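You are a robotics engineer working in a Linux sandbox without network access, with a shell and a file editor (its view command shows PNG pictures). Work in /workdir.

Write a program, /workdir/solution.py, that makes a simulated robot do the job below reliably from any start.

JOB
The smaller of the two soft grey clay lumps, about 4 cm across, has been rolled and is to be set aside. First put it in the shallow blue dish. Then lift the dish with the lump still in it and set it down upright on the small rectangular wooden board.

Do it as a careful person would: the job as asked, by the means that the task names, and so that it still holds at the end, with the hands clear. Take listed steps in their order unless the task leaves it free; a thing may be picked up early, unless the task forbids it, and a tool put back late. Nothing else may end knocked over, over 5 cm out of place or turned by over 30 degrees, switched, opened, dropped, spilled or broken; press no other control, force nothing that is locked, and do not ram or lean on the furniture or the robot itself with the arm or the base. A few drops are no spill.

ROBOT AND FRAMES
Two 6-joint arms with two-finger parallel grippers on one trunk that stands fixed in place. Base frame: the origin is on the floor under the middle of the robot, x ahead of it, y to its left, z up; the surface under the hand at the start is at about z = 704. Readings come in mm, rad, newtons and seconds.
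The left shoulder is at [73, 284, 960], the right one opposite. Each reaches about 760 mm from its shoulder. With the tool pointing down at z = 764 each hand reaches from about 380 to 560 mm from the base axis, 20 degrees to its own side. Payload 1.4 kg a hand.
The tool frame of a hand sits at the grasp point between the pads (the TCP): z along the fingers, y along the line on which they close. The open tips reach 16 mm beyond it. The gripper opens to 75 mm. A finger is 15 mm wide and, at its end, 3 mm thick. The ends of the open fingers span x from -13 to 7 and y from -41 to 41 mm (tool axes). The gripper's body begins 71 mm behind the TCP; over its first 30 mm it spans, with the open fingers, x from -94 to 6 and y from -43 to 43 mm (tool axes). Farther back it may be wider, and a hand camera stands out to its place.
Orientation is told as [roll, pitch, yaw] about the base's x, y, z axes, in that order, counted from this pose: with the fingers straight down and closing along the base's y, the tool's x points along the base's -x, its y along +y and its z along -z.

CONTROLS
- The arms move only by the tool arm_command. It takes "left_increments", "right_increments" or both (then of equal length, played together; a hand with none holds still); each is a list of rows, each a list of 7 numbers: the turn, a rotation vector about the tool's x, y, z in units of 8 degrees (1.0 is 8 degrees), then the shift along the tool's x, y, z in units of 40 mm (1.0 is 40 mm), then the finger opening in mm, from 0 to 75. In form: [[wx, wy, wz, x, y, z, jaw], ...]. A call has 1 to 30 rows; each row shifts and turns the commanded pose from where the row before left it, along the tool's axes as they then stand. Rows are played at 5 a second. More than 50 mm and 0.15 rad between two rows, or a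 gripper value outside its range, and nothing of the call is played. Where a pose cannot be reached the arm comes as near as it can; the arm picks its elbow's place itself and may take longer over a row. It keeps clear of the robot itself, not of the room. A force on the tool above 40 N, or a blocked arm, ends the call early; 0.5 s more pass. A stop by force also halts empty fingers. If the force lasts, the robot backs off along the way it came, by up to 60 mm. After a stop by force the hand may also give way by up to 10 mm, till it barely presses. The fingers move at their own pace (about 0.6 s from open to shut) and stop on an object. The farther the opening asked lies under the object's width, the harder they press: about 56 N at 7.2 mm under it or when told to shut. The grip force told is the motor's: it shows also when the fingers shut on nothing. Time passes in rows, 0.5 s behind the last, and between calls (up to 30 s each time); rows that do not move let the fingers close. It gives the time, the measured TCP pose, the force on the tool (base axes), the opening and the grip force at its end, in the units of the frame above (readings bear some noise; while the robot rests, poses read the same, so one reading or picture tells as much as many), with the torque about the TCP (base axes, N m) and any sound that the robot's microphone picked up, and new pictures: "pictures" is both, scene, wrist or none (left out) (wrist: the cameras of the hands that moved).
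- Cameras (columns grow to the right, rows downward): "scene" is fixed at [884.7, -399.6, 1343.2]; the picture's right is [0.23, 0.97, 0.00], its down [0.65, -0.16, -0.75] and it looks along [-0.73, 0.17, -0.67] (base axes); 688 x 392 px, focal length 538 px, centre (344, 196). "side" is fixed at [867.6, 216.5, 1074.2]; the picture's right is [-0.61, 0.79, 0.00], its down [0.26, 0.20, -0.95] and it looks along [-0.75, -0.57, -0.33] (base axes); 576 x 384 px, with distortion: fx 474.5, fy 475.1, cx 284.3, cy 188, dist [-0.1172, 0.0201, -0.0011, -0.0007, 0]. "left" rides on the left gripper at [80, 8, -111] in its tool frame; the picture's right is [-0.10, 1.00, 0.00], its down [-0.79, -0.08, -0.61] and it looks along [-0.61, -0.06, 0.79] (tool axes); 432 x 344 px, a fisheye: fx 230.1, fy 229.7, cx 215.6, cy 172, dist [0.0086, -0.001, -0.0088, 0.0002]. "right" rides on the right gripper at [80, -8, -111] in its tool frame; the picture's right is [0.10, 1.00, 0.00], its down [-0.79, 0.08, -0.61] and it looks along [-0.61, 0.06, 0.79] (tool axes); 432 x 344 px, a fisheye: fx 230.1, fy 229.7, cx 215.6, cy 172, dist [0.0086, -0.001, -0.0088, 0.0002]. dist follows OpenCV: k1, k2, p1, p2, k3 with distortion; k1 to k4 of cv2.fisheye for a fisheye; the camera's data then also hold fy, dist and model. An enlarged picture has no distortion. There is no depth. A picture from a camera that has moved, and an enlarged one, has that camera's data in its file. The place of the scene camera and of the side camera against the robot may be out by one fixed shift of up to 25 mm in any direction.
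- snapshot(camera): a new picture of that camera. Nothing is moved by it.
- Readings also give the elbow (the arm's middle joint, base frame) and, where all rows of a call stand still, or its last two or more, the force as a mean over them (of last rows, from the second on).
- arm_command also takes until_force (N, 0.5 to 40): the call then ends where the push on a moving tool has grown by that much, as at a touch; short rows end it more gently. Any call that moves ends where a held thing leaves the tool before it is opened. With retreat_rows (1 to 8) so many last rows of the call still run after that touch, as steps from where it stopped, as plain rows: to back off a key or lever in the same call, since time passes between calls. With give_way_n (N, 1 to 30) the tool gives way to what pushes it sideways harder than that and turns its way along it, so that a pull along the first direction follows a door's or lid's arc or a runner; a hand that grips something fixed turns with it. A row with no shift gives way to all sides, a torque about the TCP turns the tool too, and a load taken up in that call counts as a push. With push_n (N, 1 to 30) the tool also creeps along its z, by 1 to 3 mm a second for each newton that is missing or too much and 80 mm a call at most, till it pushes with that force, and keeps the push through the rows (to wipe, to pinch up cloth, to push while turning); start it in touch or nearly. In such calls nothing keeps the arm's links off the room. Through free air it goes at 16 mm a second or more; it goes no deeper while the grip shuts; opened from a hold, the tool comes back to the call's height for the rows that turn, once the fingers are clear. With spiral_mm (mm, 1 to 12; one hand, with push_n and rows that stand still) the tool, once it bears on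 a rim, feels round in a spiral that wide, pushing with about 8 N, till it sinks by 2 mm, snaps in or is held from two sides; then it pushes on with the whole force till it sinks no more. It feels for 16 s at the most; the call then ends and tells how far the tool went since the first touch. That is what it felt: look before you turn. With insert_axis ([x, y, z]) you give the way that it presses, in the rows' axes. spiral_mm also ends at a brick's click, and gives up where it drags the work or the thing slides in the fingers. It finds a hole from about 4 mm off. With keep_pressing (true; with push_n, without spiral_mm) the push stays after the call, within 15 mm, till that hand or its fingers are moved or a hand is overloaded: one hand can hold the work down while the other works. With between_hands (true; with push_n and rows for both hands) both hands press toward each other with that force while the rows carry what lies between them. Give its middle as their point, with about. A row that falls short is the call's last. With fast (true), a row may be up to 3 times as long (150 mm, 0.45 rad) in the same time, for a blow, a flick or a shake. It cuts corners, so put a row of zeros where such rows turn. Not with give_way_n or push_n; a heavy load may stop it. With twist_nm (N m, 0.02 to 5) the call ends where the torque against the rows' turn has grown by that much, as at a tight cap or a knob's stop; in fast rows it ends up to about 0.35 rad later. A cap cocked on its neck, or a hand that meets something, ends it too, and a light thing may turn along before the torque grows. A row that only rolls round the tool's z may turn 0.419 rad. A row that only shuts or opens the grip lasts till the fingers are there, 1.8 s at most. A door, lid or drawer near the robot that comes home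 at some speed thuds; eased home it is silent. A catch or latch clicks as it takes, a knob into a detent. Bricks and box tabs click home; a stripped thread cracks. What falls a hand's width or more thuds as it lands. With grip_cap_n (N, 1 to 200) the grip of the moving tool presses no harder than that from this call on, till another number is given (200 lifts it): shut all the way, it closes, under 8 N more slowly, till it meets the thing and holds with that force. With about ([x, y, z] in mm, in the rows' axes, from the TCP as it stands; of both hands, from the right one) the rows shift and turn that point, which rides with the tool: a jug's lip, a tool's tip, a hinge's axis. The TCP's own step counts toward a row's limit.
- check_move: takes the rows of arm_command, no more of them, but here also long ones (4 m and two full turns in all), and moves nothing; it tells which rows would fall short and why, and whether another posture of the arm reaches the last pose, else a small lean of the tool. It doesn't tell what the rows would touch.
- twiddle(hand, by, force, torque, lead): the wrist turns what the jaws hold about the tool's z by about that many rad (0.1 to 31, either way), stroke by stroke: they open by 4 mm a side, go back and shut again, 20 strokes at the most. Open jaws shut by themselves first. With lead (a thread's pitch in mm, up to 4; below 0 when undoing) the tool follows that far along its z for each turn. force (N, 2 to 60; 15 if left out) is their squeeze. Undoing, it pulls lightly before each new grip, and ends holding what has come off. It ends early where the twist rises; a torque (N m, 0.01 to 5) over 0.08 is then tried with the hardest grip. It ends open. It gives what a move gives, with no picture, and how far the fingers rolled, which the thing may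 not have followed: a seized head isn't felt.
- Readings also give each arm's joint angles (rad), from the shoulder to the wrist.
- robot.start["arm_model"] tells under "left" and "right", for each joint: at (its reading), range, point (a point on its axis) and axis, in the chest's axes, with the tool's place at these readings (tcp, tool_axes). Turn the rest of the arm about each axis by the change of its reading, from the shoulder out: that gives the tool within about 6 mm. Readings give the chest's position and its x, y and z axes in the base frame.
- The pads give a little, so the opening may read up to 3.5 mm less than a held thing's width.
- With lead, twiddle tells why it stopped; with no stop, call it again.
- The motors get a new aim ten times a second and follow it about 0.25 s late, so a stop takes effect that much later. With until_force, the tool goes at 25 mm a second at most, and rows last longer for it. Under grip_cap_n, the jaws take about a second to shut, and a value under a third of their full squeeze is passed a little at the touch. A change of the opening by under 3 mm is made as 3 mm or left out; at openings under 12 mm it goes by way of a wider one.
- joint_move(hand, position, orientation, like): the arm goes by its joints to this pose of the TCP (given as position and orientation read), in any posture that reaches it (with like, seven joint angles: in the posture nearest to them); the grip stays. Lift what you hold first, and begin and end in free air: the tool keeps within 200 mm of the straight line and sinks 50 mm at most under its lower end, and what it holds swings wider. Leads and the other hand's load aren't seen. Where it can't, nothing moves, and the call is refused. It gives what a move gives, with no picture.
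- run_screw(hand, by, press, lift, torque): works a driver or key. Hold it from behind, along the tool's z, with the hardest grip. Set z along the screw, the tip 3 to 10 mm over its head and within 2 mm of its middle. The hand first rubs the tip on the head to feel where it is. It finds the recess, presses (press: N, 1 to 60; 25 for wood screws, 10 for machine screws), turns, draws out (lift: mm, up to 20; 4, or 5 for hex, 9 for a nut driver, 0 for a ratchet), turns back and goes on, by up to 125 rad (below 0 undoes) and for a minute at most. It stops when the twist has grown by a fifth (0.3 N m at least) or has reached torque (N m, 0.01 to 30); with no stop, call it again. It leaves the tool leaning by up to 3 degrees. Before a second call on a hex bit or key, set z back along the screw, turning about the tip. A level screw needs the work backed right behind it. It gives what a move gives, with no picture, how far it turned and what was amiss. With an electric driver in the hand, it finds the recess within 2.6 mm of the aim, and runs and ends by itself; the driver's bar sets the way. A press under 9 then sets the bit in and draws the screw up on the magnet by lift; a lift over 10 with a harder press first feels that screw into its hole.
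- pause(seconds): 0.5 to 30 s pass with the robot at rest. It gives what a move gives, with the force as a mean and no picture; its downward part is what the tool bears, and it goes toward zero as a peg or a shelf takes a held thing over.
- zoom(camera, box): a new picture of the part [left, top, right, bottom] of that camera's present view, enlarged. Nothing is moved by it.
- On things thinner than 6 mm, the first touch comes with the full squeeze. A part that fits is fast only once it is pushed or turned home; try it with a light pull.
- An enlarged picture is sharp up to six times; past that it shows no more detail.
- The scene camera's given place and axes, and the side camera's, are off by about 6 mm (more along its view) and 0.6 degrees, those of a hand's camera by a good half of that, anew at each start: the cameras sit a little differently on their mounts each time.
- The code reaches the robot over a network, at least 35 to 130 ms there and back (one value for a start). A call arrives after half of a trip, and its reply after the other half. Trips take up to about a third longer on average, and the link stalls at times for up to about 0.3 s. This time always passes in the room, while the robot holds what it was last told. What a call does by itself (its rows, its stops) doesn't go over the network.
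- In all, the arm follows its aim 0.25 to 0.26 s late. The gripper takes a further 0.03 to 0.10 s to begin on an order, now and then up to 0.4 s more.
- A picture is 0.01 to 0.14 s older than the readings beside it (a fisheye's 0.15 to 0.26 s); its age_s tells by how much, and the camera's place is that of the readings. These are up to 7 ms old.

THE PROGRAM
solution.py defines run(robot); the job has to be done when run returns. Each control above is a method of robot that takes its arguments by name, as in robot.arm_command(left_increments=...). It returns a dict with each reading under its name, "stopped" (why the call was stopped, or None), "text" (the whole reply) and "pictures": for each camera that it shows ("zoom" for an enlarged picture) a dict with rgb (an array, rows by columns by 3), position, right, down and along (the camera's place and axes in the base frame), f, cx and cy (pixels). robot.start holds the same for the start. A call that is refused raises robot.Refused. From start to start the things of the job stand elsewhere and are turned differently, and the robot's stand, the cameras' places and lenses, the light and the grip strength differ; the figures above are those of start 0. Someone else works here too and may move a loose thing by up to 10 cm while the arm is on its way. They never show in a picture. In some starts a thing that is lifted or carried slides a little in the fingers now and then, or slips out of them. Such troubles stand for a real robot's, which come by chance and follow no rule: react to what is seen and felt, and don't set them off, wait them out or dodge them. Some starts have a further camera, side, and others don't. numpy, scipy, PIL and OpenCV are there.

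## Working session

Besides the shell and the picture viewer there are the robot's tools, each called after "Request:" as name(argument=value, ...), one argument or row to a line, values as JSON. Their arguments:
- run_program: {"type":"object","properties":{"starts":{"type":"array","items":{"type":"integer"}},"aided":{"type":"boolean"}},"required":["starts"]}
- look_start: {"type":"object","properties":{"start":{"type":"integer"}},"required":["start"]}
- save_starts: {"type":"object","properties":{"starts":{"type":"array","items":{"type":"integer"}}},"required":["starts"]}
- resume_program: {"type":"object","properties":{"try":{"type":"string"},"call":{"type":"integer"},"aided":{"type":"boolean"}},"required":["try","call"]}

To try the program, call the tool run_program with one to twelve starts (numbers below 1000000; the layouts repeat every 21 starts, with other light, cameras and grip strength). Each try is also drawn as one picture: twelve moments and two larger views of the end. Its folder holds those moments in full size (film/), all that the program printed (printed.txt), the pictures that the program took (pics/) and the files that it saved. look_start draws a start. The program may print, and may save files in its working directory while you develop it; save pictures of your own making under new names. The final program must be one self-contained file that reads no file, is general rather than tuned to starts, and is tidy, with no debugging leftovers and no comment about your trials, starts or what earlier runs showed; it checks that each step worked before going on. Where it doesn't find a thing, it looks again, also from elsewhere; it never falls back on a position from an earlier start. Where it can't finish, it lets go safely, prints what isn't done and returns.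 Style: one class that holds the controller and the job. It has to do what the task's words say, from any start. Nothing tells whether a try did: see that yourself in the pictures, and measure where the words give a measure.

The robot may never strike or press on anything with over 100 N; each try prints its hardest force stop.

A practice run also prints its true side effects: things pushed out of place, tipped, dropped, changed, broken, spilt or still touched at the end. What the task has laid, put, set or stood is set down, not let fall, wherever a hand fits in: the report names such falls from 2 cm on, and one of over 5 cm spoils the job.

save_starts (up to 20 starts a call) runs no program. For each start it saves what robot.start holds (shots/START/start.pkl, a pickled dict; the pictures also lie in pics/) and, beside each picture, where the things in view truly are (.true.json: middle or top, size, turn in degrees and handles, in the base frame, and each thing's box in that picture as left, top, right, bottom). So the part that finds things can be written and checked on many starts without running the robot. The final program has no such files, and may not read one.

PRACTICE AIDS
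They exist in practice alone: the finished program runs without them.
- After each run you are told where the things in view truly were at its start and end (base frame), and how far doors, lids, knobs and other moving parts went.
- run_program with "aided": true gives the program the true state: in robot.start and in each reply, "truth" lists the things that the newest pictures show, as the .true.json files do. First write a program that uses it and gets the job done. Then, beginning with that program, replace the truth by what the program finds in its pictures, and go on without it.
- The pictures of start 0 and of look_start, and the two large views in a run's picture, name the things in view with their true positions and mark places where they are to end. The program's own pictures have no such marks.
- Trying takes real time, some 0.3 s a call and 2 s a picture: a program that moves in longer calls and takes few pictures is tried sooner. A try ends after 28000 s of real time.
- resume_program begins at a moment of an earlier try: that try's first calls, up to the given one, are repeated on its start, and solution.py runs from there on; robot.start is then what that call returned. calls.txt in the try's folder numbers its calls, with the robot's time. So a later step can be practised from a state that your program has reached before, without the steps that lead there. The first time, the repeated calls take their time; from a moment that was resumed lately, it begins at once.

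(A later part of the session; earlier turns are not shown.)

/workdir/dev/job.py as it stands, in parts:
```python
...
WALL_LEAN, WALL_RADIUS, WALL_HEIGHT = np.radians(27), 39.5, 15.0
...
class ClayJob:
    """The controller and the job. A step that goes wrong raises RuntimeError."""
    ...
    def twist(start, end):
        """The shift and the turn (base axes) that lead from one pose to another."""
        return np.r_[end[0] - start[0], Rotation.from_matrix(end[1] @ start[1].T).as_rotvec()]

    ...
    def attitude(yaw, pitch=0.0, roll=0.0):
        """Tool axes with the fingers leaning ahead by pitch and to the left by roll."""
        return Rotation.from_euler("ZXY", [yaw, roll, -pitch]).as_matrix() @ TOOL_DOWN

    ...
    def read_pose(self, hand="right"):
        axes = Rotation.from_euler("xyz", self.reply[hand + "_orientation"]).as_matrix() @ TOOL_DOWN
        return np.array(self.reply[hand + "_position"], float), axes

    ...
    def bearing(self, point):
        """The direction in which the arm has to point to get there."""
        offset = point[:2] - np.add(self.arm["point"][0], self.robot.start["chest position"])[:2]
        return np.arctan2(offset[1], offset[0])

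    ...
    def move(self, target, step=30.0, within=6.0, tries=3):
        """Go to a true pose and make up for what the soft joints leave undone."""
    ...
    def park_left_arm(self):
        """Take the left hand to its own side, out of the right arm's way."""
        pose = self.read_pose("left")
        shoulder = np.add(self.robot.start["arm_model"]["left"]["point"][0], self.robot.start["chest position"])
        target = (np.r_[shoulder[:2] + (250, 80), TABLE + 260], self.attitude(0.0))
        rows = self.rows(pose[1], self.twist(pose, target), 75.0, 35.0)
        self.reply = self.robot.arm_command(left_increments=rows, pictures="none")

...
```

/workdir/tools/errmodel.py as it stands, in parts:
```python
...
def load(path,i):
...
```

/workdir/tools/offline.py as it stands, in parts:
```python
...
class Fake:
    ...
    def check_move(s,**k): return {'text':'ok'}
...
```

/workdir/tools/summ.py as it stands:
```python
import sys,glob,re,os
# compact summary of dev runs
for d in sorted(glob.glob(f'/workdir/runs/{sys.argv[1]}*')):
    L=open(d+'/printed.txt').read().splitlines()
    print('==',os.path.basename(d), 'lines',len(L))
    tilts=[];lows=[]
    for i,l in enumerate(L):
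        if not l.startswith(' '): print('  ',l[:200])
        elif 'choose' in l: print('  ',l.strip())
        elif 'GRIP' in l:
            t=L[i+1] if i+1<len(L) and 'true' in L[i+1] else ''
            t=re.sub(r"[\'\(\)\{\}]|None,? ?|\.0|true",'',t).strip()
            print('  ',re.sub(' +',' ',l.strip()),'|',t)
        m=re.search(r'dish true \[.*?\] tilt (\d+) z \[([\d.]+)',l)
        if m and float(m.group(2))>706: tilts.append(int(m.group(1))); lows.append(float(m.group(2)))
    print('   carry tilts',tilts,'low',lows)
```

Request:
run_program(
  starts=[5,12,18,2],
  aided=true,
)

```text
start 5: the program ran to its end; ended at 304 s after 294 calls; force stops 0; side effects: none; picture: runs/006_start5/film.png
truly, at the start (base frame, mm): small clay lump middle [265.0, -131.0, 714.0]; blue pinch pot middle [277.0, -56.0, 720.0], turned -4.0 degrees; small ware board middle [325.0, -368.0, 708.0], turned -90.0 degrees; crimson paint cap middle [540.0, -443.0, 894.0], turned -90.0 degrees; crimson paint bottle middle [540.0, -443.0, 821.0], turned -90.0 degrees; neon yellow paint cap middle [572.0, -367.0, 854.0], turned -90.0 degrees; fixative spray button middle [612.0, -444.0, 902.0], slid to -0.0 (shut 0.0, open 3.0); blue paint tube middle [540.0, -306.0, 813.0], turned -98.0 degrees; neon yellow paint bottle middle [572.0, -367.0, 800.0], turned -90.0 degrees; brown jar lid middle [484.0, -643.0, 772.0], turned -90.0 degrees; fixative spray middle [612.0, -444.0, 814.0], turned -98.0 degrees; blue tube's cap middle [540.0, -306.0, 752.0], turned -98.0 degrees; brown slip jar middle [484.0, -643.0, 740.0], turned -90.0 degrees; white tissue ball middle [545.0, -242.0, 770.0], turned -90.0 degrees; dark purple paint cap middle [635.0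, -280.0, 845.0], turned -90.0 degrees; purple paint caddy middle [614.0, -311.0, 768.0], turned -90.0 degrees
truly, at the end (base frame, mm): small clay lump middle [315.0, -288.0, 729.0]; blue pinch pot middle [323.0, -299.0, 729.0], turned -34.0 degrees; small ware board middle [325.0, -368.0, 708.0], turned -90.0 degrees; blue paint tube middle [540.0, -306.0, 813.0], turned -98.0 degrees; blue tube's cap middle [540.0, -306.0, 752.0], turned -98.0 degrees; crimson paint bottle middle [540.0, -443.0, 821.0], turned -90.0 degrees; crimson paint cap middle [540.0, -443.0, 894.0], turned -90.0 degrees; neon yellow paint bottle middle [572.0, -367.0, 800.0], turned -90.0 degrees; neon yellow paint cap middle [572.0, -367.0, 854.0], turned -90.0 degrees; white tissue ball middle [545.0, -242.0, 770.0], turned -90.0 degrees; cream slotted lid middle [608.0, -353.0, 732.0], turned -95.0 degrees; purple paint caddy middle [614.0, -311.0, 768.0], turned -90.0 degrees; fixative spray middle [612.0, -444.0, 814.0], turned -98.0 degrees; black pastel box middle [598.0, -213.0, 770.0], turned -78.0 degrees; fixative spray button middle [612.0, -444.0, 902.0], slid to -0.0 (shut 0.0, open 3.0); dark purple paint bottle middle [635.0, -280.0, 794.0], turned -90.0 degrees
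truly, parts that move: fixative spray button slides from 0 (shut) to 3 (open) mm: -0 at the start, -0 to -0 on the way, -0 at the end
] board(0.65) [ 320.6 -364.4  704. ] e[-4.4  3.6] dish(0.48) [ 320.8 -292.6  713. ] e[-2.2  6.4] lump(0.77) [ 314.6 -282.   717.5] e[-0.4  6. ]
  283.7 move [ 318.5 -358.3  779.2] err [-0.9  0.9 -0.3] [ 0.4  0.3 -0. ] n 1 F [-1.5, 2.8, 1.1] w 20.0
  284.5 LOOK tcpE [ 2.  17.1 -1.5] rotE [ 0.9  4.7 -2. ] board(0.66) [ 320.6 -364.5  704. ] e[-4.4  3.5] dish(0.52) [ 320.8 -292.6  713. ] e[-2.2  6.4] lump(0.74) [ 314.9 -281.4  717.5] e[-0.1  6.6]
  286.1 move [ 318.3 -349.2  761.4] err [-1.4  0.  -0. ] [0.5 0.2 0.1] n 1 F [-0.6, -1.1, 3.1] w 20.0
  relocate lump [ 314.9 -281.4] -> [ 331.  -260.4]
  286.8 LOOK tcpE [ 1.4 16.1 -1.7] rotE [ 1.   4.8 -2.1] board(0.60) [ 320.5 -364.5  704. ] e[-4.5  3.5] dish(0.68) [ 320.9 -292.6  713. ] e[-2.1  6.4] lump(0.65) [ 330.4 -261.6  704. ] e[15.4 26.4]
Trying again: the dish or the lump has moved
  289.7 move [ 316.2 -350.2  811.2] err [1.  0.2 0.5] [ 0.3 -0.  -0.2] n 1 F [-0.6, 0.9, -1.8] w 20.0
  291.5 move [ 295.4 -313.   894. ] err [-1.7 -1.1 -3.6] [ 0.2  0.8 -0.4] n 1 F [-0.2, -1.1, -1.1] w 0.0
  relocate lump [ 330.4 -261.6] -> [ 315.1 -277.8]
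  292.2 LOOK tcpE [ 1.3 11.6 -3. ] rotE [-1.3  4.5 -2.5] board(0.71) [ 320.5 -364.4  704. ] e[-4.5  3.6] dish(0.83) [ 320.8 -292.5  713. ] e[-2.2  6.5] lump(1.00) [ 314.  -283.2  717.5] e[-1.   4.8]
  choose dish 0.28 best 0.09 [ 1.6  1.  15. ]
  295.7 move [ 318.5 -358.2  779.2] err [-0.1  0.3 -0.5] [ 0.5 -0.1 -0.1] n 2 F [-2.1, 1.2, 1.1] w 20.0
  296.4 LOOK tcpE [ 1.5 16.9 -1.8] rotE [ 0.9  4.8 -2.1] board(0.65) [ 320.3 -364.4  704. ] e[-4.7  3.6] dish(0.50) [ 320.8 -292.5  713. ] e[-2.2  6.5] lump(0.69) [ 314.6 -282.1  717.5] e[-0.4  5.9]
  297.6 move [ 318.4 -358.2  779.2] err [ 1.2 -0.7  0.7] [0.3 0.1 0. ] n 1 F [-0.4, 0.7, 0.2] w 20.0
  298.4 LOOK tcpE [ 1.7 17.5 -1.4] rotE [ 1.   4.8 -2.1] board(0.67) [ 320.2 -364.5  704. ] e[-4.8  3.5] dish(0.54) [ 320.7 -292.6  713. ] e[-2.3  6.4] lump(0.58) [ 314.8 -281.6  717.5] e[-0.2  6.4]
  300.1 move [ 318.2 -349.2  761.4] err [-1.3  1.  -0.2] [0.5 0.1 0. ] n 1 F [0.8, -0.6, 1.7] w 20.0
  relocate lump [ 314.8 -281.6] -> [ 331.3 -259.3]
  300.9 LOOK tcpE [ 1.2 15.8 -1.9] rotE [ 1.   4.8 -2.2] board(0.59) [ 320.1 -364.4  704. ] e[-4.9  3.6] dish(0.59) [ 320.7 -292.6  713. ] e[-2.3  6.4] lump(0.64) [ 330.5 -261.3  704. ] e[15.5 26.7]
Trying again: the dish or the lump has moved
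  303.8 move [ 316.2 -349.8  810.7] err [2.7 0.5 0.9] [ 0.2 -0.2 -0.2] n 1 F [0.2, 0.0, -1.1] w 20.0
Not finished: the dish has not been set on the board

start 12: the program ran to its end; ended at 112 s after 91 calls; force stops 0; side effects: none; picture: runs/006_start12/film.png
truly, at the start (base frame, mm): small clay lump middle [315.0, -81.0, 714.0]; blue pinch pot middle [450.0, 33.0, 720.0], turned 94.0 degrees; small ware board middle [375.0, -336.0, 708.0], turned -90.0 degrees; blue paint tube middle [590.0, -256.0, 813.0], turned -98.0 degrees; crimson paint cap middle [590.0, -393.0, 894.0], turned -90.0 degrees; neon yellow paint cap middle [622.0, -317.0, 854.0], turned -90.0 degrees; white tissue ball middle [595.0, -192.0, 770.0], turned -90.0 degrees; crimson paint bottle middle [590.0, -393.0, 821.0], turned -90.0 degrees; blue tube's cap middle [590.0, -256.0, 752.0], turned -98.0 degrees; neon yellow paint bottle middle [622.0, -317.0, 800.0], turned -90.0 degrees; lime pencil middle [665.0, -110.0, 803.0], turned 0.0 degrees; fixative spray button middle [662.0, -394.0, 902.0], slid to -0.0 (shut 0.0, open 3.0); dark purple paint cap middle [685.0, -230.0, 845.0], turned -90.0 degrees; black pastel box middle [648.0, -163.0, 770.0], turned -78.0 degrees; round yellow sponge middle [690.0, -28.0, 728.0]; purple paint caddy middle [664.0, -261.0, 768.0], turned -90.0 degrees
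truly, at the end (base frame, mm): small clay lump middle [384.0, -332.0, 729.0]; blue pinch pot middle [381.0, -339.0, 729.0], turned 56.0 degrees; small ware board middle [375.0, -336.0, 708.0], turned -90.0 degrees; crimson paint cap middle [590.0, -393.0, 894.0], turned -90.0 degrees; crimson paint bottle middle [590.0, -393.0, 821.0], turned -90.0 degrees; blue paint tube middle [590.0, -256.0, 813.0], turned -98.0 degrees; neon yellow paint cap middle [622.0, -317.0, 854.0], turned -90.0 degrees; blue tube's cap middle [590.0, -256.0, 752.0], turned -98.0 degrees; neon yellow paint bottle middle [622.0, -317.0, 800.0], turned -90.0 degrees; white tissue ball middle [595.0, -192.0, 770.0], turned -90.0 degrees; fixative spray button middle [662.0, -394.0, 902.0], slid to -0.0 (shut 0.0, open 3.0); fixative spray middle [662.0, -394.0, 814.0], turned -98.0 degrees; brown jar lid middle [534.0, -593.0, 772.0], turned -90.0 degrees; purple paint caddy middle [664.0, -261.0, 768.0], turned -90.0 degrees; cream slotted lid middle [658.0, -303.0, 732.0], turned -95.0 degrees; dark purple paint cap middle [685.0, -230.0, 845.0], turned -90.0 degrees
truly, parts that move: fixative spray button slides from 0 (shut) to 3 (open) mm: -0 at the start, -0 to -0 on the way, -0 at the end; turntable plate turns from 0 (shut) to 360 (open) degrees: -0 at the start, -0 to -0 on the way, -0 at the end
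[dish true [387.0, -299.0, 764.0] tilt 12 z [735.0, 793.0]] [lump true [389.0, -292.0, 763.0] tilt None z 780.0]
  93.8 move [ 363.6 -301.6  767.8] err [-1.8 -0.7 -0.3] [-0.   0.5  0. ] n 1 F [-2.3, -0.3, -0.7] w 4.9
  relocate board [ 385.1 -343. ] -> [ 375.  -328.4]
  94.7 LOOK tcpE [ 2.2  2.9 -6.1] rotE [-1.7  5.7  1.1] board(0.46) [ 378.5 -328.1  704. ] e[3.5 7.9] [dish true [384.0, -350.0, 763.0] tilt 12 z [734.0, 791.0]] [lump true [387.0, -344.0, 762.0] tilt None z 778.0]
  96.0 move [ 355.2 -287.6  767.8] err [-1.3  0.4 -0.8] [ 0.1  0.2 -0.5] n 1 F [0.1, 0.5, 0.0] w 4.9
  96.8 LOOK tcpE [ 3.2  0.9 -5.7] rotE [-1.7  5.4  0.6] board(0.46) [ 378.9 -327.   704. ] e[3.9 9. ] [dish true [377.0, -338.0, 759.0] tilt 12 z [730.0, 788.0]] [lump true [380.0, -331.0, 758.0] tilt None z 774.0]
  97.7 LOOK tcpE [ 3.4  0.7 -5.6] rotE [-1.5  5.3  0.4] board(0.47) [ 379.1 -326.7  704. ] e[4.1 9.3] [dish true [377.0, -338.0, 759.0] tilt 12 z [730.0, 787.0]] [lump true [380.0, -331.0, 758.0] tilt None z 774.0]
  99.1 move [ 354.9 -289.4  751.5] err [0.3 0.3 1.2] [ 0.2 -0.4  0.1] n 1 F [-0.2, -1.0, 0.8] w 4.9
  100.3 move [ 354.9 -289.4  748.7] err [ 0.2 -0.2 -1.3] [-0.1  0.2  0. ] n 1 F [-2.5, -0.4, 0.9] w 4.9
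  101.5 move [ 354.9 -289.4  743.4] err [ 1.3  0.4 -0.7] [ 0.  -0.1 -0. ] n 1 F [-0.3, -1.2, 1.2] w 4.9
  102.7 move [ 354.9 -289.4  738.7] err [ 3.6 -0.7  3.3] [-0.5 -0.9 -0.3] n 1 F [-1.2, -0.1, 5.2] w 4.9
  103.9 move [ 354.9 -289.4  738. ] err [3.  0.2 3.5] [-0.7 -1.  -0. ] n 1 F [-0.5, -0.4, 7.1] w 4.9
  relocate dish [438.1  56.8] -> [ 377.5 -331.2]
  relocate lump [437.2  56.5] -> [ 377.5 -331.2]
  106.1 GRIP 21 cap None -> 20.8 N 0.3 at [ 355.6 -289.7  741.6]
      true {'lump': ([385.0, -333.0, 729.0], None, 745.0), 'dish': ([382.0, -340.0, 729.0], 0, None), 'board': ([375.0, -336.0, 708.0], 0, None)}
  108.2 move [ 348.9 -275.3  772.8] err [ 2.6 -1.4  3.4] [ 0.3 -0.4 -0.1] n 1 F [0.3, -1.4, -2.3] w 20.8
  109.2 move [ 351.5 -276.7  801.2] err [0.  0.1 1.9] [-0.  -0.2 -0. ] n 1 F [2.3, -0.3, -3.5] w 20.8
  111.2 move [ 348.3 -328.9  894. ] err [-2.   1.3 -3.6] [0.5 0.4 0.5] n 1 F [-4.0, 1.1, -0.1] w 0.0
  relocate board [ 379.1 -326.7] -> [ 377.1 -340.7]
  relocate dish [ 377.5 -331.2] -> [ 383.  -342.3]
  112.0 LOOK tcpE [ 2.1  0.8 -0.1] rotE [0.9 4.7 0.4] board(0.68) [ 379.8 -340.   704. ] e[ 4.8 -4. ] dish(0.81) [ 385.3 -342.1  713. ] e[ 4.3 -3.1] lump(0.99) [ 389.9 -335.6  717.5] e[ 5.9 -3.6]
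Done: the dish stands on the board with the lump in it.

start 18: the program ran to its end; ended at 368 s after 394 calls; force stops 0; side effects: none; picture: runs/006_start18/film.png
truly, at the start (base frame, mm): small clay lump middle [265.0, -181.0, 714.0]; blue pinch pot middle [340.0, -133.0, 720.0], turned 39.0 degrees; small ware board middle [325.0, -484.0, 708.0], turned -90.0 degrees; crimson paint cap middle [540.0, -493.0, 894.0], turned -90.0 degrees; crimson paint bottle middle [540.0, -493.0, 821.0], turned -90.0 degrees; neon yellow paint cap middle [572.0, -417.0, 854.0], turned -90.0 degrees; blue paint tube middle [540.0, -356.0, 813.0], turned -98.0 degrees; neon yellow paint bottle middle [572.0, -417.0, 800.0], turned -90.0 degrees; blue tube's cap middle [540.0, -356.0, 752.0], turned -98.0 degrees; fixative spray button middle [612.0, -494.0, 902.0], slid to -0.0 (shut 0.0, open 3.0); white tissue ball middle [545.0, -292.0, 770.0], turned -90.0 degrees; fixative spray middle [612.0, -494.0, 814.0], turned -98.0 degrees; dark purple paint cap middle [635.0, -330.0, 845.0], turned -90.0 degrees; brown jar lid middle [484.0, -693.0, 772.0], turned -90.0 degrees; purple paint caddy middle [614.0, -361.0, 768.0], turned -90.0 degrees; cream slotted lid middle [608.0, -403.0, 732.0], turned -95.0 degrees
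truly, at the end (base frame, mm): small clay lump middle [323.0, -478.0, 729.0]; blue pinch pot middle [329.0, -488.0, 729.0], turned -28.0 degrees; small ware board middle [325.0, -484.0, 708.0], turned -90.0 degrees; crimson paint cap middle [540.0, -493.0, 894.0], turned -90.0 degrees; crimson paint bottle middle [540.0, -493.0, 821.0], turned -90.0 degrees; neon yellow paint cap middle [572.0, -417.0, 854.0], turned -90.0 degrees; blue paint tube middle [540.0, -356.0, 813.0], turned -98.0 degrees; neon yellow paint bottle middle [572.0, -417.0, 800.0], turned -90.0 degrees; brown jar lid middle [484.0, -693.0, 772.0], turned -90.0 degrees; blue tube's cap middle [540.0, -356.0, 752.0], turned -98.0 degrees; fixative spray button middle [612.0, -494.0, 902.0], slid to -0.0 (shut 0.0, open 3.0); brown slip jar middle [484.0, -693.0, 740.0], turned -90.0 degrees; fixative spray middle [612.0, -494.0, 814.0], turned -98.0 degrees; white tissue ball middle [545.0, -292.0, 770.0], turned -90.0 degrees; cream slotted lid middle [608.0, -403.0, 732.0], turned -95.0 degrees; dry clay scrap middle [610.0, 341.0, 777.0], turned 135.0 degrees
truly, parts that move: fixative spray button slides from 0 (shut) to 3 (open) mm: -0 at the start, -0 to -0 on the way, -0 at the end
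.6] [ 0.6 -0.2 -1.1] n 1 F [0.2, 2.1, 0.7] w 4.0
  346.0 LOOK tcpE [-4.4 -5.7  2.2] rotE [-3.1 -1.3 -1. ] board(0.57) [ 324.6 -483.4  704. ] e[-0.4  0.6] [dish true [330.0, -359.0, 759.0] tilt 9 z [733.0, 785.0]] [lump true [321.0, -352.0, 759.0] tilt None z 774.0]
  348.5 move [ 282.4 -483.2  767.8] err [-1.5  0.8 -2.9] [0.2 0.8 1.3] n 1 F [0.1, 0.8, -1.5] w 4.0
  349.3 LOOK tcpE [-6.7 -6.3  2.6] rotE [-3.3 -0.6 -0.7] board(0.50) [ 325.8 -483.4  704. ] e[0.8 0.6] [dish true [321.0, -468.0, 756.0] tilt 8 z [731.0, 780.0]] [lump true [314.0, -458.0, 756.0] tilt None z 771.0]
  350.7 move [ 282.  -499.6  767.8] err [0.3 0.8 0.4] [-0.2 -0.2  0.1] n 1 F [-0.6, 2.8, -0.4] w 4.0
  351.4 LOOK tcpE [-7.  -6.1  2.9] rotE [-3.1 -0.6 -0.8] board(0.45) [ 325.7 -483.4  704. ] e[0.7 0.6] [dish true [326.0, -487.0, 759.0] tilt 9 z [734.0, 784.0]] [lump true [319.0, -477.0, 759.0] tilt None z 774.0]
  352.4 LOOK tcpE [-7.1 -6.2  3. ] rotE [-3.1 -0.7 -0.8] board(0.47) [ 325.7 -483.4  704. ] e[0.7 0.6] [dish true [326.0, -487.0, 759.0] tilt 9 z [734.0, 784.0]] [lump true [319.0, -477.0, 759.0] tilt None z 774.0]
  353.7 move [ 282.  -498.8  749.9] err [ 1.1 -0.3  2.3] [ 0.1  0.1 -0.1] n 1 F [-0.1, -1.2, 0.4] w 4.0
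  354.9 move [ 282.  -498.8  748.3] err [-2.3  3.  -1.7] [ 0.3  0.2 -0.3] n 1 F [-0.5, 0.2, 1.2] w 4.0
  356.3 move [ 282.  -498.8  742.6] err [-1.1 -1.1  0.4] [-0.2  0.2  0.2] n 1 F [-0.7, 1.8, 1.4] w 4.0
  357.4 move [ 282.  -498.8  739. ] err [ 1.8 -1.6  2.7] [-0.2 -0.6  0.1] n 1 F [-0.4, 1.2, 4.7] w 4.0
  358.6 move [ 282.  -498.8  737.7] err [ 2.5 -0.8  4. ] [ 0.1 -0.7  0.3] n 1 F [-3.0, 1.2, 7.8] w 4.0
  relocate dish [ 340.2 -135.3] -> [ 330.1 -483.5]
  relocate lump [ 330.6 -134.7] -> [ 330.1 -483.5]
  360.7 GRIP 20 cap None -> 19.8 N 0.0 at [ 284.7 -499.6  741.7]
      true {'lump': ([323.0, -478.0, 729.0], None, 745.0), 'dish': ([329.0, -488.0, 729.0], 0, None), 'board': ([325.0, -484.0, 708.0], 0, None)}
  362.8 move [ 270.4 -506.4  772.8] err [1.4 0.1 1.6] [-0.1  0.1  0.5] n 1 F [1.3, 0.2, -1.9] w 19.8
  363.7 move [ 271.7 -506.3  799.5] err [ 1.  -0.3  0.5] [-0.2 -0.1  0. ] n 1 F [-0.7, 2.3, -1.6] w 19.8
  366.7 move [ 297.9 -480.   894. ] err [-3.3  1.  -1.4] [-1.   0.3 -0.2] n 1 F [-3.8, 2.1, -0.5] w 0.0
  367.5 LOOK tcpE [-2.6 -7.5  3. ] rotE [-3.3 -2.  -0.5] board(0.70) [ 326.  -483.5  704. ] e[1.  0.5] dish(0.80) [ 329.5 -486.5  713. ] e[0.5 1.5] lump(1.00) [ 324.9 -477.   717.5] e[1.9 1. ]
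Done: the dish stands on the board with the lump in it.

start 2: the program ran to its end; ended at 427 s after 327 calls; force stops 0; side effects: none; picture: runs/006_start2/film.png
truly, at the start (base frame, mm): small clay lump middle [315.0, -181.0, 714.0]; blue pinch pot middle [497.0, -61.0, 720.0], turned 122.0 degrees; small ware board middle [375.0, -384.0, 708.0], turned -90.0 degrees; blue paint tube middle [590.0, -356.0, 813.0], turned -98.0 degrees; crimson paint cap middle [590.0, -493.0, 894.0], turned -90.0 degrees; neon yellow paint cap middle [622.0, -417.0, 854.0], turned -90.0 degrees; white tissue ball middle [595.0, -292.0, 770.0], turned -90.0 degrees; blue tube's cap middle [590.0, -356.0, 752.0], turned -98.0 degrees; crimson paint bottle middle [590.0, -493.0, 821.0], turned -90.0 degrees; neon yellow paint bottle middle [622.0, -417.0, 800.0], turned -90.0 degrees; dark purple paint cap middle [685.0, -330.0, 845.0], turned -90.0 degrees; black pastel box middle [648.0, -263.0, 770.0], turned -78.0 degrees; fixative spray button middle [662.0, -494.0, 902.0], slid to -0.0 (shut 0.0, open 3.0); purple paint caddy middle [664.0, -361.0, 768.0], turned -90.0 degrees; dark purple paint bottle middle [685.0, -330.0, 794.0], turned -90.0 degrees; fixative spray middle [662.0, -494.0, 814.0], turned -98.0 degrees
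truly, at the end (base frame, mm): small clay lump middle [315.0, -181.0, 714.0]; blue pinch pot middle [443.0, -75.0, 720.0], turned 123.0 degrees; small ware board middle [375.0, -384.0, 708.0], turned -90.0 degrees; white tissue ball middle [595.0, -292.0, 770.0], turned -90.0 degrees; blue paint tube middle [590.0, -356.0, 813.0], turned -98.0 degrees; blue tube's cap middle [590.0, -356.0, 752.0], turned -98.0 degrees; black pastel box middle [648.0, -263.0, 770.0], turned -78.0 degrees; lime pencil middle [665.0, -210.0, 803.0], turned 0.0 degrees; round yellow sponge middle [690.0, -128.0, 728.0]; neon yellow paint bottle middle [622.0, -417.0, 800.0], turned -90.0 degrees; neon yellow paint cap middle [622.0, -417.0, 854.0], turned -90.0 degrees; glue cap middle [698.0, -268.0, 825.0], turned -90.0 degrees; small glue bottle middle [698.0, -268.0, 782.0], turned -90.0 degrees; dry clay scrap middle [660.0, 341.0, 777.0], turned 135.0 degrees; purple paint caddy middle [664.0, -361.0, 768.0], turned -90.0 degrees; dark purple paint cap middle [685.0, -330.0, 845.0], turned -90.0 degrees
truly, parts that move: fixative spray button slides from 0 (shut) to 3 (open) mm: -0 at the start, -0 to -0 on the way, -0 at the end; turntable plate turns from 0 (shut) to 360 (open) degrees: -0 at the start, -0 to -0 on the way, -0 at the end
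348.  -225.3  894. ] err [-1.5  3.5 -0.5] [ 0.6 -0.1  0.1] n 1 F [0.7, 0.9, -0.4] w 0.0
  relocate dish [442.5 -69.3] -> [441.  -83.3]
  397.6 LOOK tcpE [0.5 0.6 2.5] rotE [-2.2  4.1  2.9] board(0.97) [ 369.1 -381.4  704. ] e[-5.9  2.6] dish(1.00) [440.7 -75.3 704. ] e[-2.3 -0.3] lump(1.00) [ 313.8 -176.7  704. ] e[-1.2  4.3]
  choose lump 0.06 best 0.06 [ 45.9  -0.  -15. ]
  401.2 move [ 313.8 -176.7  774. ] err [-1.7 -0.  -1.1] [-0.5 -0.  -0.3] n 2 F [2.0, -0.1, 0.6] w 65.6
  relocate dish [440.7 -75.3] -> [443.6 -58.1]
  402.0 LOOK tcpE [ 1.7 -6.6  1.9] rotE [-3.6  3.1  2.4] board(0.30) [ 369.1 -381.3  704. ] e[-5.9  2.7] dish(0.64) [443.4 -68.3 704. ] e[0.4 6.7] lump(0.89) [ 313.7 -176.1  704. ] e[-1.3  4.9]
  403.1 move [ 313.7 -176.1  774. ] err [ 0.8 -0.6  0.6] [ 0.1 -0.2 -0. ] n 1 F [-1.4, -2.1, -0.3] w 65.6
  403.9 LOOK tcpE [ 2.1 -6.6  1.7] rotE [-3.7  3.1  2.4] board(0.27) [ 369.1 -381.3  704. ] e[-5.9  2.7] dish(0.61) [443. -69. 704.] e[-0.  6.] lump(0.93) [ 313.7 -176.   704. ] e[-1.3  5. ]
  404.8 LOOK tcpE [ 2.  -6.7  1.7] rotE [-3.6  3.   2.4] board(0.28) [ 369.1 -381.3  704. ] e[-5.9  2.7] dish(0.63) [443.2 -68.5 704. ] e[0.2 6.5] lump(0.95) [ 313.7 -175.9  704. ] e[-1.3  5.1]
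  406.6 move [ 313.7 -175.9  742. ] err [-2.5  0.6 -1.3] [-0.1 -0.3 -0.4] n 1 F [1.4, -1.8, 3.9] w 65.6
  407.3 LOOK tcpE [ 2.3 -7.   1.4] rotE [-3.7  3.   2.4] board(0.24) [ 369.1 -381.3  704. ] e[-5.9  2.7] lump(0.92) [ 313.7 -176.   704. ] e[-1.3  5. ]
  410.9 move [ 313.7 -176.   724. ] err [0.2 1.  2.5] [-0.2 -0.1 -0. ] n 3 F [-0.5, -1.0, 13.8] w 65.6
  418.1 GRIP 0 cap 5.0 -> 63.6 N 5.0 at [ 313.1 -174.6  726. ]
      true {'lump': ([315.0, -181.0, 714.0], None, 730.0), 'dish': ([443.0, -75.0, 720.0], 0, None), 'board': ([375.0, -384.0, 708.0], 0, None)}
  422.1 move [ 313.1 -174.6  768. ] err [ 0.3  1.1 -0.2] [ 0.1 -0.4  0.4] n 2 F [-2.1, -2.3, -0.8] w 10.9
Trying again: the lump is not in the fingers
  relocate lump [ 313.7 -176. ] -> [ 314.5 -175.1]
  424.3 GRIP 16 cap None -> 16.0 N 0.2 at [ 313.5 -173.5  768.2]
      true {'lump': ([315.0, -181.0, 714.0], None, 730.0), 'dish': ([443.0, -75.0, 720.0], 0, None), 'board': ([375.0, -384.0, 708.0], 0, None)}
  426.1 move [ 313.5 -173.5  803.2] err [-0.3 -1.2 -2. ] [-0.5 -0.4 -0.5] n 1 F [0.6, -1.4, -1.8] w 16.0
  427.1 move [ 313.2 -174.7  826.2] err [ 1.   1.1 -0.1] [ 0.  -0.2  0.1] n 1 F [1.2, -1.0, -2.5] w 16.0
Not finished: the lump is not in the dish, and the dish has not been carried to the board with it
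```

```bash
cd /workdir && python3 tools/summ.py 006_start2 | head -30 | cut -c1-260; python3 tools/summ.py 006_start18 | head -34 | cut -c1-260
```

```text
== 006_start2 lines 306
   choose lump 0.06 best 0.06 [ 46.3   0.  -15. ]
   24.5 GRIP 0 cap 5.0 -> 63.6 N 4.7 at [ 314. -174.5 726.4] | lump: [315, -181, 714], 730, dish: [497, -61, 720], 0, , board: [375, -384, 708], 0,
   choose dish 0.08 best 0.08 [ 28.5   0.  -15. ]
   choose dish 0.06 best 0.06 [ 31.5   0.  -15. ]
   Trying again: the lump is not in the fingers
   38.6 GRIP 16 cap None -> 16.0 N 0.0 at [440.7 -65.6 768.6] | lump: [315, -181, 714], 730, dish: [443, -75, 720], 0, , board: [375, -384, 708], 0,
   choose lump 0.06 best 0.06 [ 46.   0. -15.]
   68.9 GRIP 0 cap 5.0 -> 63.9 N 6.1 at [ 311.2 -177.3 725.3] | lump: [315, -181, 714], 730, dish: [443, -75, 720], 0, , board: [375, -384, 708], 0,
   Trying again: the lump is not in the fingers
   74.9 GRIP 16 cap None -> 16.0 N 0.1 at [ 310.2 -175.5 769. ] | lump: [315, -181, 714], 730, dish: [443, -75, 720], 0, , board: [375, -384, 708], 0,
   choose lump 0.06 best 0.06 [ 46.1   0.  -15. ]
   103.0 GRIP 0 cap 5.0 -> 63.9 N 6.1 at [ 314.1 -174.7 726.3] | lump: [315, -181, 714], 730, dish: [443, -75, 720], 0, , board: [375, -384, 708], 0,
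   choose dish 0.07 best 0.07 [ 31.1   0.  -15. ]
   Trying again: the lump is not in the fingers
   116.4 GRIP 16 cap None -> 16.0 N 0.0 at [442.7 -70.3 768.9] | lump: [315, -181, 714], 730, dish: [443, -75, 720], 0, , board: [375, -384, 708], 0,
   choose lump 0.06 best 0.06 [ 45.9   0.  -15. ]
   144.2 GRIP 0 cap 5.0 -> 62.9 N 3.5 at [ 312.7 -176.3 726.1] | lump: [315, -181, 714], 730, dish: [443, -75, 720], 0, , board: [375, -384, 708], 0,
   choose dish 0.07 best 0.07 [ 30.6  -0.  -15. ]
   Trying again: the lump is not in the fingers
   155.1 GRIP 16 cap None -> 16.0 N 0.1 at [442.6 -74.9 767.2] | lump: [315, -181, 714], 730, dish: [443, -75, 720], 0, , board: [375, -384, 708], 0,
   choose lump 0.06 best 0.06 [ 45.9   0.  -15. ]
   181.4 GRIP 0 cap 5.0 -> 59.5 N 3.3 at [ 313.5 -176.9 726. ] | lump: [315, -181, 714], 730, dish: [443, -75, 720], 0, , board: [375, -384, 708], 0,
   choose dish 0.07 best 0.07 [ 30.7   0.  -15. ]
   Trying again: the lump is not in the fingers
   191.5 GRIP 16 cap None -> 16.0 N 0.0 at [441.1 -73.9 768.6] | lump: [315, -181, 714], 730, dish: [443, -75, 720], 0, , board: [375, -384, 708], 0,
   choose lump 0.06 best 0.06 [ 45.8   0.  -15. ]
   219.7 GRIP 0 cap 5.0 -> 59.8 N 3.7 at [ 312.5 -178.5 725.6] | lump: [315, -181, 714], 730, dish: [443, -75, 720], 0, , board: [375, -384, 708], 0,
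   Trying again: the lump is not in the fingers
   225.2 GRIP 16 cap None -> 16.0 N 0.0 at [ 313.3 -177.2 768.8] | lump: [315, -181, 714], 730, dish: [443, -75, 720], 0, , board: [375, -384, 708], 0,
== 006_start18 lines 294
   Trying again: cannot see the lump
   Trying again: cannot see the lump
   choose lump 0.18 best 0.18 [ 29.8   0.  -15. ]
   107.2 GRIP 0 cap 5.0 -> 0.0 N 11.5 at [ 266.4 -181.6 768. ] | lump: [265, -181, 714], 730, dish: [340, -133, 720], 0, , board: [325, -484, 708], 0,
   Trying again: the lump is not in the fingers
   109.4 GRIP 16 cap None -> 16.1 N 0.0 at [ 266.5 -181.9 768. ] | lump: [265, -181, 714], 730, dish: [340, -133, 720], 0, , board: [325, -484, 708], 0,
   choose lump 0.17 best 0.17 [ 29.8   0.  -15. ]
   142.3 GRIP 0 cap 5.0 -> 0.0 N 8.2 at [ 267.9 -182.3 767.2] | lump: [265, -181, 714], 730, dish: [340, -133, 720], 0, , board: [325, -484, 708], 0,
   Trying again: the lump is not in the fingers
   144.5 GRIP 16 cap None -> 16.1 N 0.0 at [ 267.9 -182.3 767.2] | lump: [265, -181, 714], 730, dish: [340, -133, 720], 0, , board: [325, -484, 708], 0,
   choose lump 0.17 best 0.17 [ 29.5   0.  -15. ]
   180.8 GRIP 0 cap 5.0 -> 0.0 N 6.6 at [ 268.4 -184.5 764.7] | lump: [265, -181, 714], 730, dish: [340, -133, 720], 0, , board: [325, -484, 708], 0,
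   Trying again: the lump is not in the fingers
   183.0 GRIP 16 cap None -> 16.1 N 0.0 at [ 268.3 -184.4 764.8] | lump: [265, -181, 714], 730, dish: [340, -133, 720], 0, , board: [325, -484, 708], 0,
   choose lump 0.17 best 0.17 [ 29.7   0.  -15. ]
   218.2 GRIP 0 cap 5.0 -> 0.0 N 16.6 at [ 270.6 -180.6 765. ] | lump: [265, -181, 714], 730, dish: [340, -133, 720], 0, , board: [325, -484, 708], 0,
   Trying again: the lump is not in the fingers
   220.4 GRIP 16 cap None -> 16.1 N 0.1 at [ 270.4 -180.3 765. ] | lump: [265, -181, 714], 730, dish: [340, -133, 720], 0, , board: [325, -484, 708], 0,
   choose lump 0.17 best 0.17 [ 29.5   0.  -15. ]
   249.2 GRIP 0 cap 5.0 -> 0.0 N 9.1 at [ 265.5 -182.6 767.7] | lump: [265, -181, 714], 730, dish: [340, -133, 720], 0, , board: [325, -484, 708], 0,
   Trying again: the lump is not in the fingers
   251.4 GRIP 16 cap None -> 16.1 N 0.0 at [ 265.5 -182.6 767.7] | lump: [265, -181, 714], 730, dish: [340, -133, 720], 0, , board: [325, -484, 708], 0,
   choose lump 0.18 best 0.18 [ 29.4   0.  -15. ]
   299.2 GRIP 0 cap 5.0 -> 32.8 N 3.4 at [ 278.6 -178.7 720.5] | lump: [265, -184, 715], 731, dish: [340, -133, 720], 0, , board: [325, -484, 708], 0,
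   choose dish 0.07 best 0.07 [ 30.2   0.  -15. ]
   317.3 GRIP 36 cap None -> 35.9 N 0.1 at [ 341.7 -133.1 725.6] | lump: [327, -136, 720], 736, dish: [339, -134, 720], 0, , board: [325, -484, 708], 0,
   choose dish 0.28 best 0.28 [ 0.4  1.  15. ]
   335.6 GRIP 0 cap 200.0 -> 4.0 N 51.0 at [ 336.1 -182.5 730.9] | lump: [328, -137, 724], 739, dish: [340, -135, 724], 8, , board: [325, -484, 708], 0,
   360.7 GRIP 20 cap None -> 19.8 N 0.0 at [ 284.7 -499.6 741.7] | lump: [323, -478, 729], 745, dish: [329, -488, 729], 0, , board: [325, -484, 708], 0,
   Done: the dish stands on the board with the lump in it.
   carry tilts [8, 9, 9, 8, 9, 9] low [735.0, 733.0, 733.0, 731.0, 734.0, 734.0]
```

```bash
cd /workdir && python3 tools/summ.py 006_start5 | head -24 | cut -c1-260; python3 tools/summ.py 006_start12 | cut -c1-260; grep -n -B6 -m1 "GRIP" runs/006_start2/printed.txt | cut -c1-240
```

```text
== 006_start5 lines 280
   choose lump 0.74 best 0.74 [ 80.2   0.  -28. ]
   24.2 GRIP 0 cap 5.0 -> 35.6 N 2.5 at [ 261.7 -120.5 723. ] | lump: [265, -131, 715], 731, dish: [277, -56, 720], 0, , board: [325, -368, 708], 0,
   choose dish 0.0 best 0.0 [ 49.1   0.  -28. ]
   44.9 GRIP 41 cap None -> 40.7 N 0.2 at [271.3 -39.3 723.5] | lump: [280, -53, 720], 737, dish: [277, -56, 720], 0, , board: [325, -368, 708], 0,
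   choose dish 0.33 best 0.21 [33.7  1.  15. ]
   63.2 GRIP 0 cap 200.0 -> 3.1 N 57.7 at [300.4 -94.4 731.6] | lump: [281, -57, 725], 742, dish: [278, -59, 725], 11, , board: [325, -368, 708], 0,
   82.2 GRIP 19 cap None -> 18.9 N 0.0 at [ 302.3 -261.7 768.3] | lump: [305, -217, 720], 737, dish: [305, -218, 720], 0, , board: [325, -368, 708], 0,
   choose dish 0.26 best 0.21 [ 4.6  1.  15. ]
   98.4 GRIP 0 cap 200.0 -> 3.1 N 57.8 at [ 304.1 -260.4 731.4] | lump: [293, -218, 726], 742, dish: [303, -221, 725], 11, , board: [325, -368, 708], 0,
   113.3 GRIP 19 cap None -> 19.1 N 0.1 at [ 306.2 -296.6 767.3] | lump: [308, -239, 723], 740, dish: [314, -252, 725], 12, , board: [325, -368, 708], 0,
   choose dish 0.19 best 0.19 [-2.7  1.  15. ]
   131.2 GRIP 0 cap 200.0 -> 0.0 N 44.4 at [ 308.2 -288.2 730.8] | lump: [309, -219, 721], 738, dish: [315, -232, 721], 4, , board: [325, -368, 708], 0,
   Trying again: the dish is not in the fingers
   133.4 GRIP 16 cap None -> 16.1 N 0.0 at [ 308.2 -289.4 730.7] | lump: [309, -219, 721], 738, dish: [315, -232, 721], 4, , board: [325, -368, 708], 0,
   choose dish 0.23 best 0.23 [ 1.3  1.  15. ]
   151.5 GRIP 0 cap 200.0 -> 3.1 N 57.7 at [ 311.1 -271.6 732.1] | lump: [308, -221, 729], 745, dish: [315, -232, 726], 12, , board: [325, -368, 708], 0,
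   166.8 GRIP 19 cap None -> 19.1 N 0.0 at [ 305.6 -320. 771.7] | lump: [319, -248, 724], 740, dish: [324, -261, 727], 16, , board: [325, -368, 708], 0,
   choose dish 0.18 best 0.18 [-4.3  1.  15. ]
   200.2 GRIP 0 cap 200.0 -> 5.1 N 57.9 at [ 324.5 -289.5 735. ] | lump: [321, -242, 736], 752, dish: [326, -254, 733], 10, , board: [325, -368, 708], 0,
   216.9 GRIP 21 cap None -> 20.9 N 0.0 at [ 313. -341.4 765.3] | lump: [315, -288, 729], 746, dish: [323, -299, 729], 0, , board: [325, -368, 708], 0,
   choose dish 0.28 best 0.09 [ 1.4  1.  15. ]
   Trying again: the dish or the lump has moved
   choose dish 0.28 best 0.09 [ 1.5  1.  15. ]
== 006_start12 lines 94
   choose lump 0.02 best 0.02 [ 41.3   0.  -15. ]
   23.5 GRIP 0 cap 5.0 -> 33.8 N 3.4 at [313.6 -54.9 723.6] | lump: [313, -80, 715], 731, dish: [450, 33, 720], 0, , board: [375, -336, 708], 0,
   choose dish 0.37 best 0.37 [ 42.1   0.  -25. ]
   45.8 GRIP 39 cap None -> 38.7 N 0.1 at [453.4 56. 724.5] | lump: [447, 32, 720], 736, dish: [450, 33, 720], 0, , board: [375, -336, 708], 0,
   choose dish 0.18 best 0.18 [70.4 -1.  15. ]
   choose dish 0.1 best 0.1 [73.3 -1.  15. ]
   73.4 GRIP 0 cap 200.0 -> 4.9 N 53.2 at [393.8 69.4 732.5] | lump: [446, 47, 725], 742, dish: [450, 40, 726], 14, , board: [375, -336, 708], 0,
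   106.1 GRIP 21 cap None -> 20.8 N 0.3 at [ 355.6 -289.7 741.6] | lump: [385, -333, 729], 745, dish: [382, -340, 729], 0, , board: [375, -336, 708], 0,
   Done: the dish stands on the board with the lump in it.
   carry tilts [14, 14, 13, 13, 12, 12, 12, 12] low [727.0, 727.0, 734.0, 733.0, 735.0, 734.0, 730.0, 730.0]
12-  10.5 LOOK tcpE [ 3.7 -5.   2. ] rotE [-3.3  3.7  1.4] board(0.27) [ 365.1 -380.4  704. ] e[-9.9  3.6] dish(0.27) [497.7 -64.7 704. ] e[ 0.7 -3.7] lump(0.89) [ 314.3 -174.   704. ] e[-0.7  7. ]
13-  11.7 move [ 314.3 -174.   774. ] err [-0.2  0.9  1.3] [-0.   0.  -0.4] n 1 F [3.3, 2.1, -1.9] w 66.0
14-  12.4 LOOK tcpE [ 3.6 -5.2  1.3] rotE [-3.6  3.7  1.7] board(0.27) [ 366.  -380.5  704. ] e[-9.   3.5] dish(0.36) [496.7 -64.  704. ] e[-0.3 -3. ] lump(0.92) [ 314.2 -174.3  704. ] e[-0.8  6.7]
15-  14.1 move [ 314.2 -174.3  742. ] err [ 0.2  0.3 -1.6] [-0.1 -0.1 -0.1] n 1 F [-1.0, 1.5, 2.2] w 66.0
16-  14.9 LOOK tcpE [ 3.7 -4.5  1.5] rotE [-3.7  3.5  2. ] board(0.22) [ 367.3 -380.8  704. ] e[-7.7  3.2] lump(0.91) [ 314.2 -175.   704. ] e[-0.8  6. ]
17-  17.3 move [ 314.2 -175.   724. ] err [-0.3  0.4  2.4] [0.  0.3 0. ] n 2 F [-3.2, -1.7, 12.4] w 66.0
18:  24.5 GRIP 0 cap 5.0 -> 63.6 N 4.7 at [ 314.  -174.5  726.4]
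```

```bash
cd /workdir && grep -n -B12 -m1 "GRIP" runs/006_start18/printed.txt | cut -c1-200; echo; awk '$1>63 && $1<83' runs/006_start5/printed.txt | grep -v LOOK | cut -c1-200; python3 - <<'E'
import pickle
for run,t0,t1 in (('006_start18',98,104),('006_start5',70,81)):
    L=pickle.load(open(f'/workdir/runs/{run}/log.pkl','rb'))
    for r in L[1:]:
        if t0<r['clock']<t1:
            extra=[l for l in r['text'].splitlines() if not l.startswith(('left_','right_','chest','clock','right joints'))]
            print(r['clock'], r['right_position'], r['right_joint angles'], [e[:300] for e in extra])
E
```

```text
81-  86.5 LOOK tcpE [-0.4  4.3 -5.6] rotE [ 0.  -4.4 -0.8] dish(0.98) [ 340.6 -135.4  704. ] e[ 0.6 -2.4]
82-  search ['lump'] [array([ 268.9, -183.5,  704. ])]
83-  89.2 move [ 310. -270.  894.] err [1.2 1.4 1.9] [-0.4 -0.1 -0.3] n 1 F [4.8, 0.4, -0.3] w 0.0
84-  90.0 LOOK tcpE [ 0.1  2.3 -1.5] rotE [-2.2 -3.8 -0.9] board(0.95) [ 322.9 -484.1  704. ] e[-2.1 -0.1] dish(0.98) [ 340.6 -135.4  704. ] e[ 0.6 -2.4] lump(0.43) [ 267.2 -181.5  704. ] e[ 2.2 -0.5]
85-  choose lump 0.18 best 0.18 [ 29.8   0.  -15. ]
86-  92.4 move [ 267.2 -181.5  774. ] err [-2.1 -1.5  0.6] [-0.3 -0.1  0.2] n 1 F [-0.1, -1.0, 3.3] w 66.0
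87-  93.2 LOOK tcpE [1.5 4.1 1.4] rotE [-0.2 -4.3 -1.4] dish(0.53) [ 340.6 -135.4  704. ] e[ 0.6 -2.4] lump(0.75) [ 267.6 -181.8  704. ] e[ 2.6 -0.8]
88-  94.3 move [ 267.6 -181.8  774. ] err [-0.3 -0.2 -0.8] [-0.4 -0.   0.2] n 1 F [-0.2, 0.2, 2.6] w 66.0
89-  95.1 LOOK tcpE [1. 4. 2.] rotE [-0.2 -4.2 -1.4] dish(0.49) [ 340.6 -135.4  704. ] e[ 0.6 -2.4] lump(0.90) [ 267.5 -182.2  704. ] e[ 2.5 -1.2]
90-  97.7 move [ 267.5 -182.2  742. ] err [-1.1  0.5 25.8] [-0.4 -0.   0.2] n 3 F [0.3, 0.5, 6.9] w 66.0
91-  98.5 LOOK tcpE [1.2 4.  2.3] rotE [-0.3 -4.1 -1.4] dish(0.48) [ 340.6 -135.4  704. ] e[ 0.6 -2.4] lump(0.83) [ 267.5 -182.2  704. ] e[ 2.5 -1.2]
92-  100.9 move [ 267.5 -182.2  724. ] err [-0.9  0.4 44.1] [-0.5  0.1  0.2] n 3 F [0.2, 0.6, 6.8] w 66.0
93:  107.2 GRIP 0 cap 5.0 -> 0.0 N 11.5 at [ 266.4 -181.6  768. ]

  63.2 GRIP 0 cap 200.0 -> 3.1 N 57.7 at [300.4 -94.4 731.6]
  65.8 move [300.1 -94.  767.8] err [ 1.2 -1.2 -1.6] [-0.5 -0.4 -0.2] n 1 F [1.0, -0.2, -3.5] w 3.1
  69.4 move [ 302.  -207.7  767.8] err [-4.6  0.5 -1. ] [0.2 0.4 0.1] n 1 F [1.3, 0.6, -2.8] w 3.1
  73.1 move [ 299.1 -316.1  767.8] err [ 0.9 49.8 -1.5] [ 0.7  0.1 10.8] n 2 F [2.2, 0.7, -2.0] w 3.1
  75.5 move [ 297.4 -403.2  767.8] err [  3.  141.2   0.9] [ 1.2  0.2 30.6] n 2 F [0.7, 1.0, -2.1] w 3.1
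  78.0 move [ 300.1 -261.9  750.6] err [ 0.1 -0.2 17.9] [ 0. -0. -0.] n 1 F [1.5, 1.7, -1.5] w 3.1
  78.9 move [ 300.1 -261.9  764.5] err [ 2.1 -0.2  3.5] [ 0.2 -0.6 -0.1] n 1 F [-0.1, 1.0, 1.0] w 3.1
  80.1 move [ 300.1 -261.9  764. ] err [ 2.  -0.2  3.9] [ 0.2 -0.6 -0.1] n 1 F [0.8, 0.9, 0.6] w 3.1
  82.2 GRIP 19 cap None -> 18.9 N 0.0 at [ 302.3 -261.7  768.3]
98.5 [265.4, -185.8, 765.8] [0.485, 0.251, 0.0, 2.513, 0.183, 1.525, -0.056] []
99.3 [265.4, -185.8, 765.8] [0.485, 0.251, 0.0, 2.513, 0.183, 1.525, -0.056] ["right hand out of reach, approached as far as the arm can: row 1 (row 1: the arm would meet the robot's body; short by 5.0 mm and 0.0 rad)"]
100.1 [265.4, -185.8, 765.8] [0.485, 0.251, 0.0, 2.513, 0.183, 1.525, -0.056] ["right hand out of reach, approached as far as the arm can: row 1 (row 1: the arm would meet the robot's body; short by 5.0 mm and 0.0 rad)"]
100.9 [265.4, -185.8, 765.8] [0.485, 0.251, 0.0, 2.512, 0.183, 1.525, -0.056] ["right hand out of reach, approached as far as the arm can: row 1 (row 1: the arm would meet the robot's body; short by 5.0 mm and 0.0 rad)"]
70.2 [292.6, -205.9, 773.5] [0.059, 0.291, 0.0, 2.545, 0.059, 1.035, -0.122] []
72.3 [297.5, -271.9, 772.4] [-0.225, 0.279, 0.0, 2.571, 0.073, 1.021, -0.169] ["right hand out of reach, approached as far as the arm can: row 7 (row 7: the arm would meet the robot's body; short by 12.0 mm and 0.035 rad)"]
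73.1 [297.5, -272.0, 772.4] [-0.225, 0.279, 0.0, 2.573, 0.073, 1.021, -0.169] ["right hand out of reach, approached as far as the arm can: row 1 (row 1: the arm would meet the robot's body; short by 10.0 mm and 0.035 rad)"]
73.8 [297.5, -272.0, 772.4] [-0.225, 0.279, 0.0, 2.573, 0.073, 1.021, -0.169] []
74.7 [297.5, -272.0, 772.5] [-0.225, 0.279, 0.0, 2.573, 0.073, 1.021, -0.169] ["right hand out of reach, approached as far as the arm can: row 1 (row 1: the arm would meet the robot's body; short by 12.0 mm and 0.052 rad)"]
75.5 [297.5, -272.0, 772.5] [-0.225, 0.279, 0.0, 2.573, 0.073, 1.021, -0.169] ["right hand out of reach, approached as far as the arm can: row 1 (row 1: the arm would meet the robot's body; short by 12.0 mm and 0.052 rad)"]
76.3 [297.5, -272.0, 772.5] [-0.225, 0.279, 0.0, 2.573, 0.073, 1.021, -0.169] []
77.1 [297.4, -272.0, 772.5] [-0.225, 0.279, 0.0, 2.573, 0.073, 1.021, -0.169] []
78.0 [297.5, -272.2, 772.3] [-0.227, 0.279, 0.0, 2.573, 0.073, 1.021, -0.169] ["right hand out of reach, approached as far as the arm can: row 1 (row 1: the arm would meet the robot's body; short by 8.0 mm and 0.0 rad)"]
78.9 [299.5, -272.2, 771.8] [-0.229, 0.283, 0.0, 2.574, 0.056, 1.016, -0.171] []
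80.1 [299.4, -272.2, 771.7] [-0.229, 0.283, 0.0, 2.574, 0.056, 1.016, -0.171] []
80.9 [299.4, -272.2, 771.7] [-0.229, 0.283, 0.0, 2.574, 0.056, 1.016, -0.171] ["right hand out of reach, approached as far as the arm can: row 1 (row 1: the arm would meet the robot's body; short by 6.0 mm and 0.0 rad)"]
```

```bash
cd /workdir
cat dev/job.py > solution.py && cat >> solution.py <<'E'

import pickle
def run(robot):
    job = ClayJob(robot); job.park_left_arm()
    job.move((np.array([400., -250, 800]), job.attitude(0.0)))
    out = []
    p0, a0 = job.read_pose()
    for y in (-520, -410, -300, -190, -80, 30, 130):
        for turn in (-90, -60, -30, 0, 30, 60, 90):
            for pitch in (-15, 0, 15, 30):
                for roll in (-16, 0, 16):
                    yaw = job.bearing(np.array([300., y])) + np.radians(turn)
                    a = job.attitude(yaw, np.radians(pitch), np.radians(roll))
                    x0 = 420. if y < 0 else 380.
                    p = np.array([x0, y, 725.])
                    tw = job.twist((p0, a0), (p, a))
                    rows = [[*(a0.T @ tw[3:] / np.radians(8)), *(a0.T @ tw[:3] / 40), 40]]
                    rows += [[0, 0, 0, *(a.T @ np.array([-10., 0, 0]) / 40), 40]] * 24
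                    r = robot.check_move(right_increments=[[float(v) for v in row] for row in rows])
                    out.append((x0, y, turn, pitch, roll, yaw, r['text']))
    pickle.dump((robot.start, out), open('map.pkl', 'wb'))
    print(out[0][-1][:900]); print(out[300][-1][:900]); print(r.keys())
E
```

```text
(no output)
```

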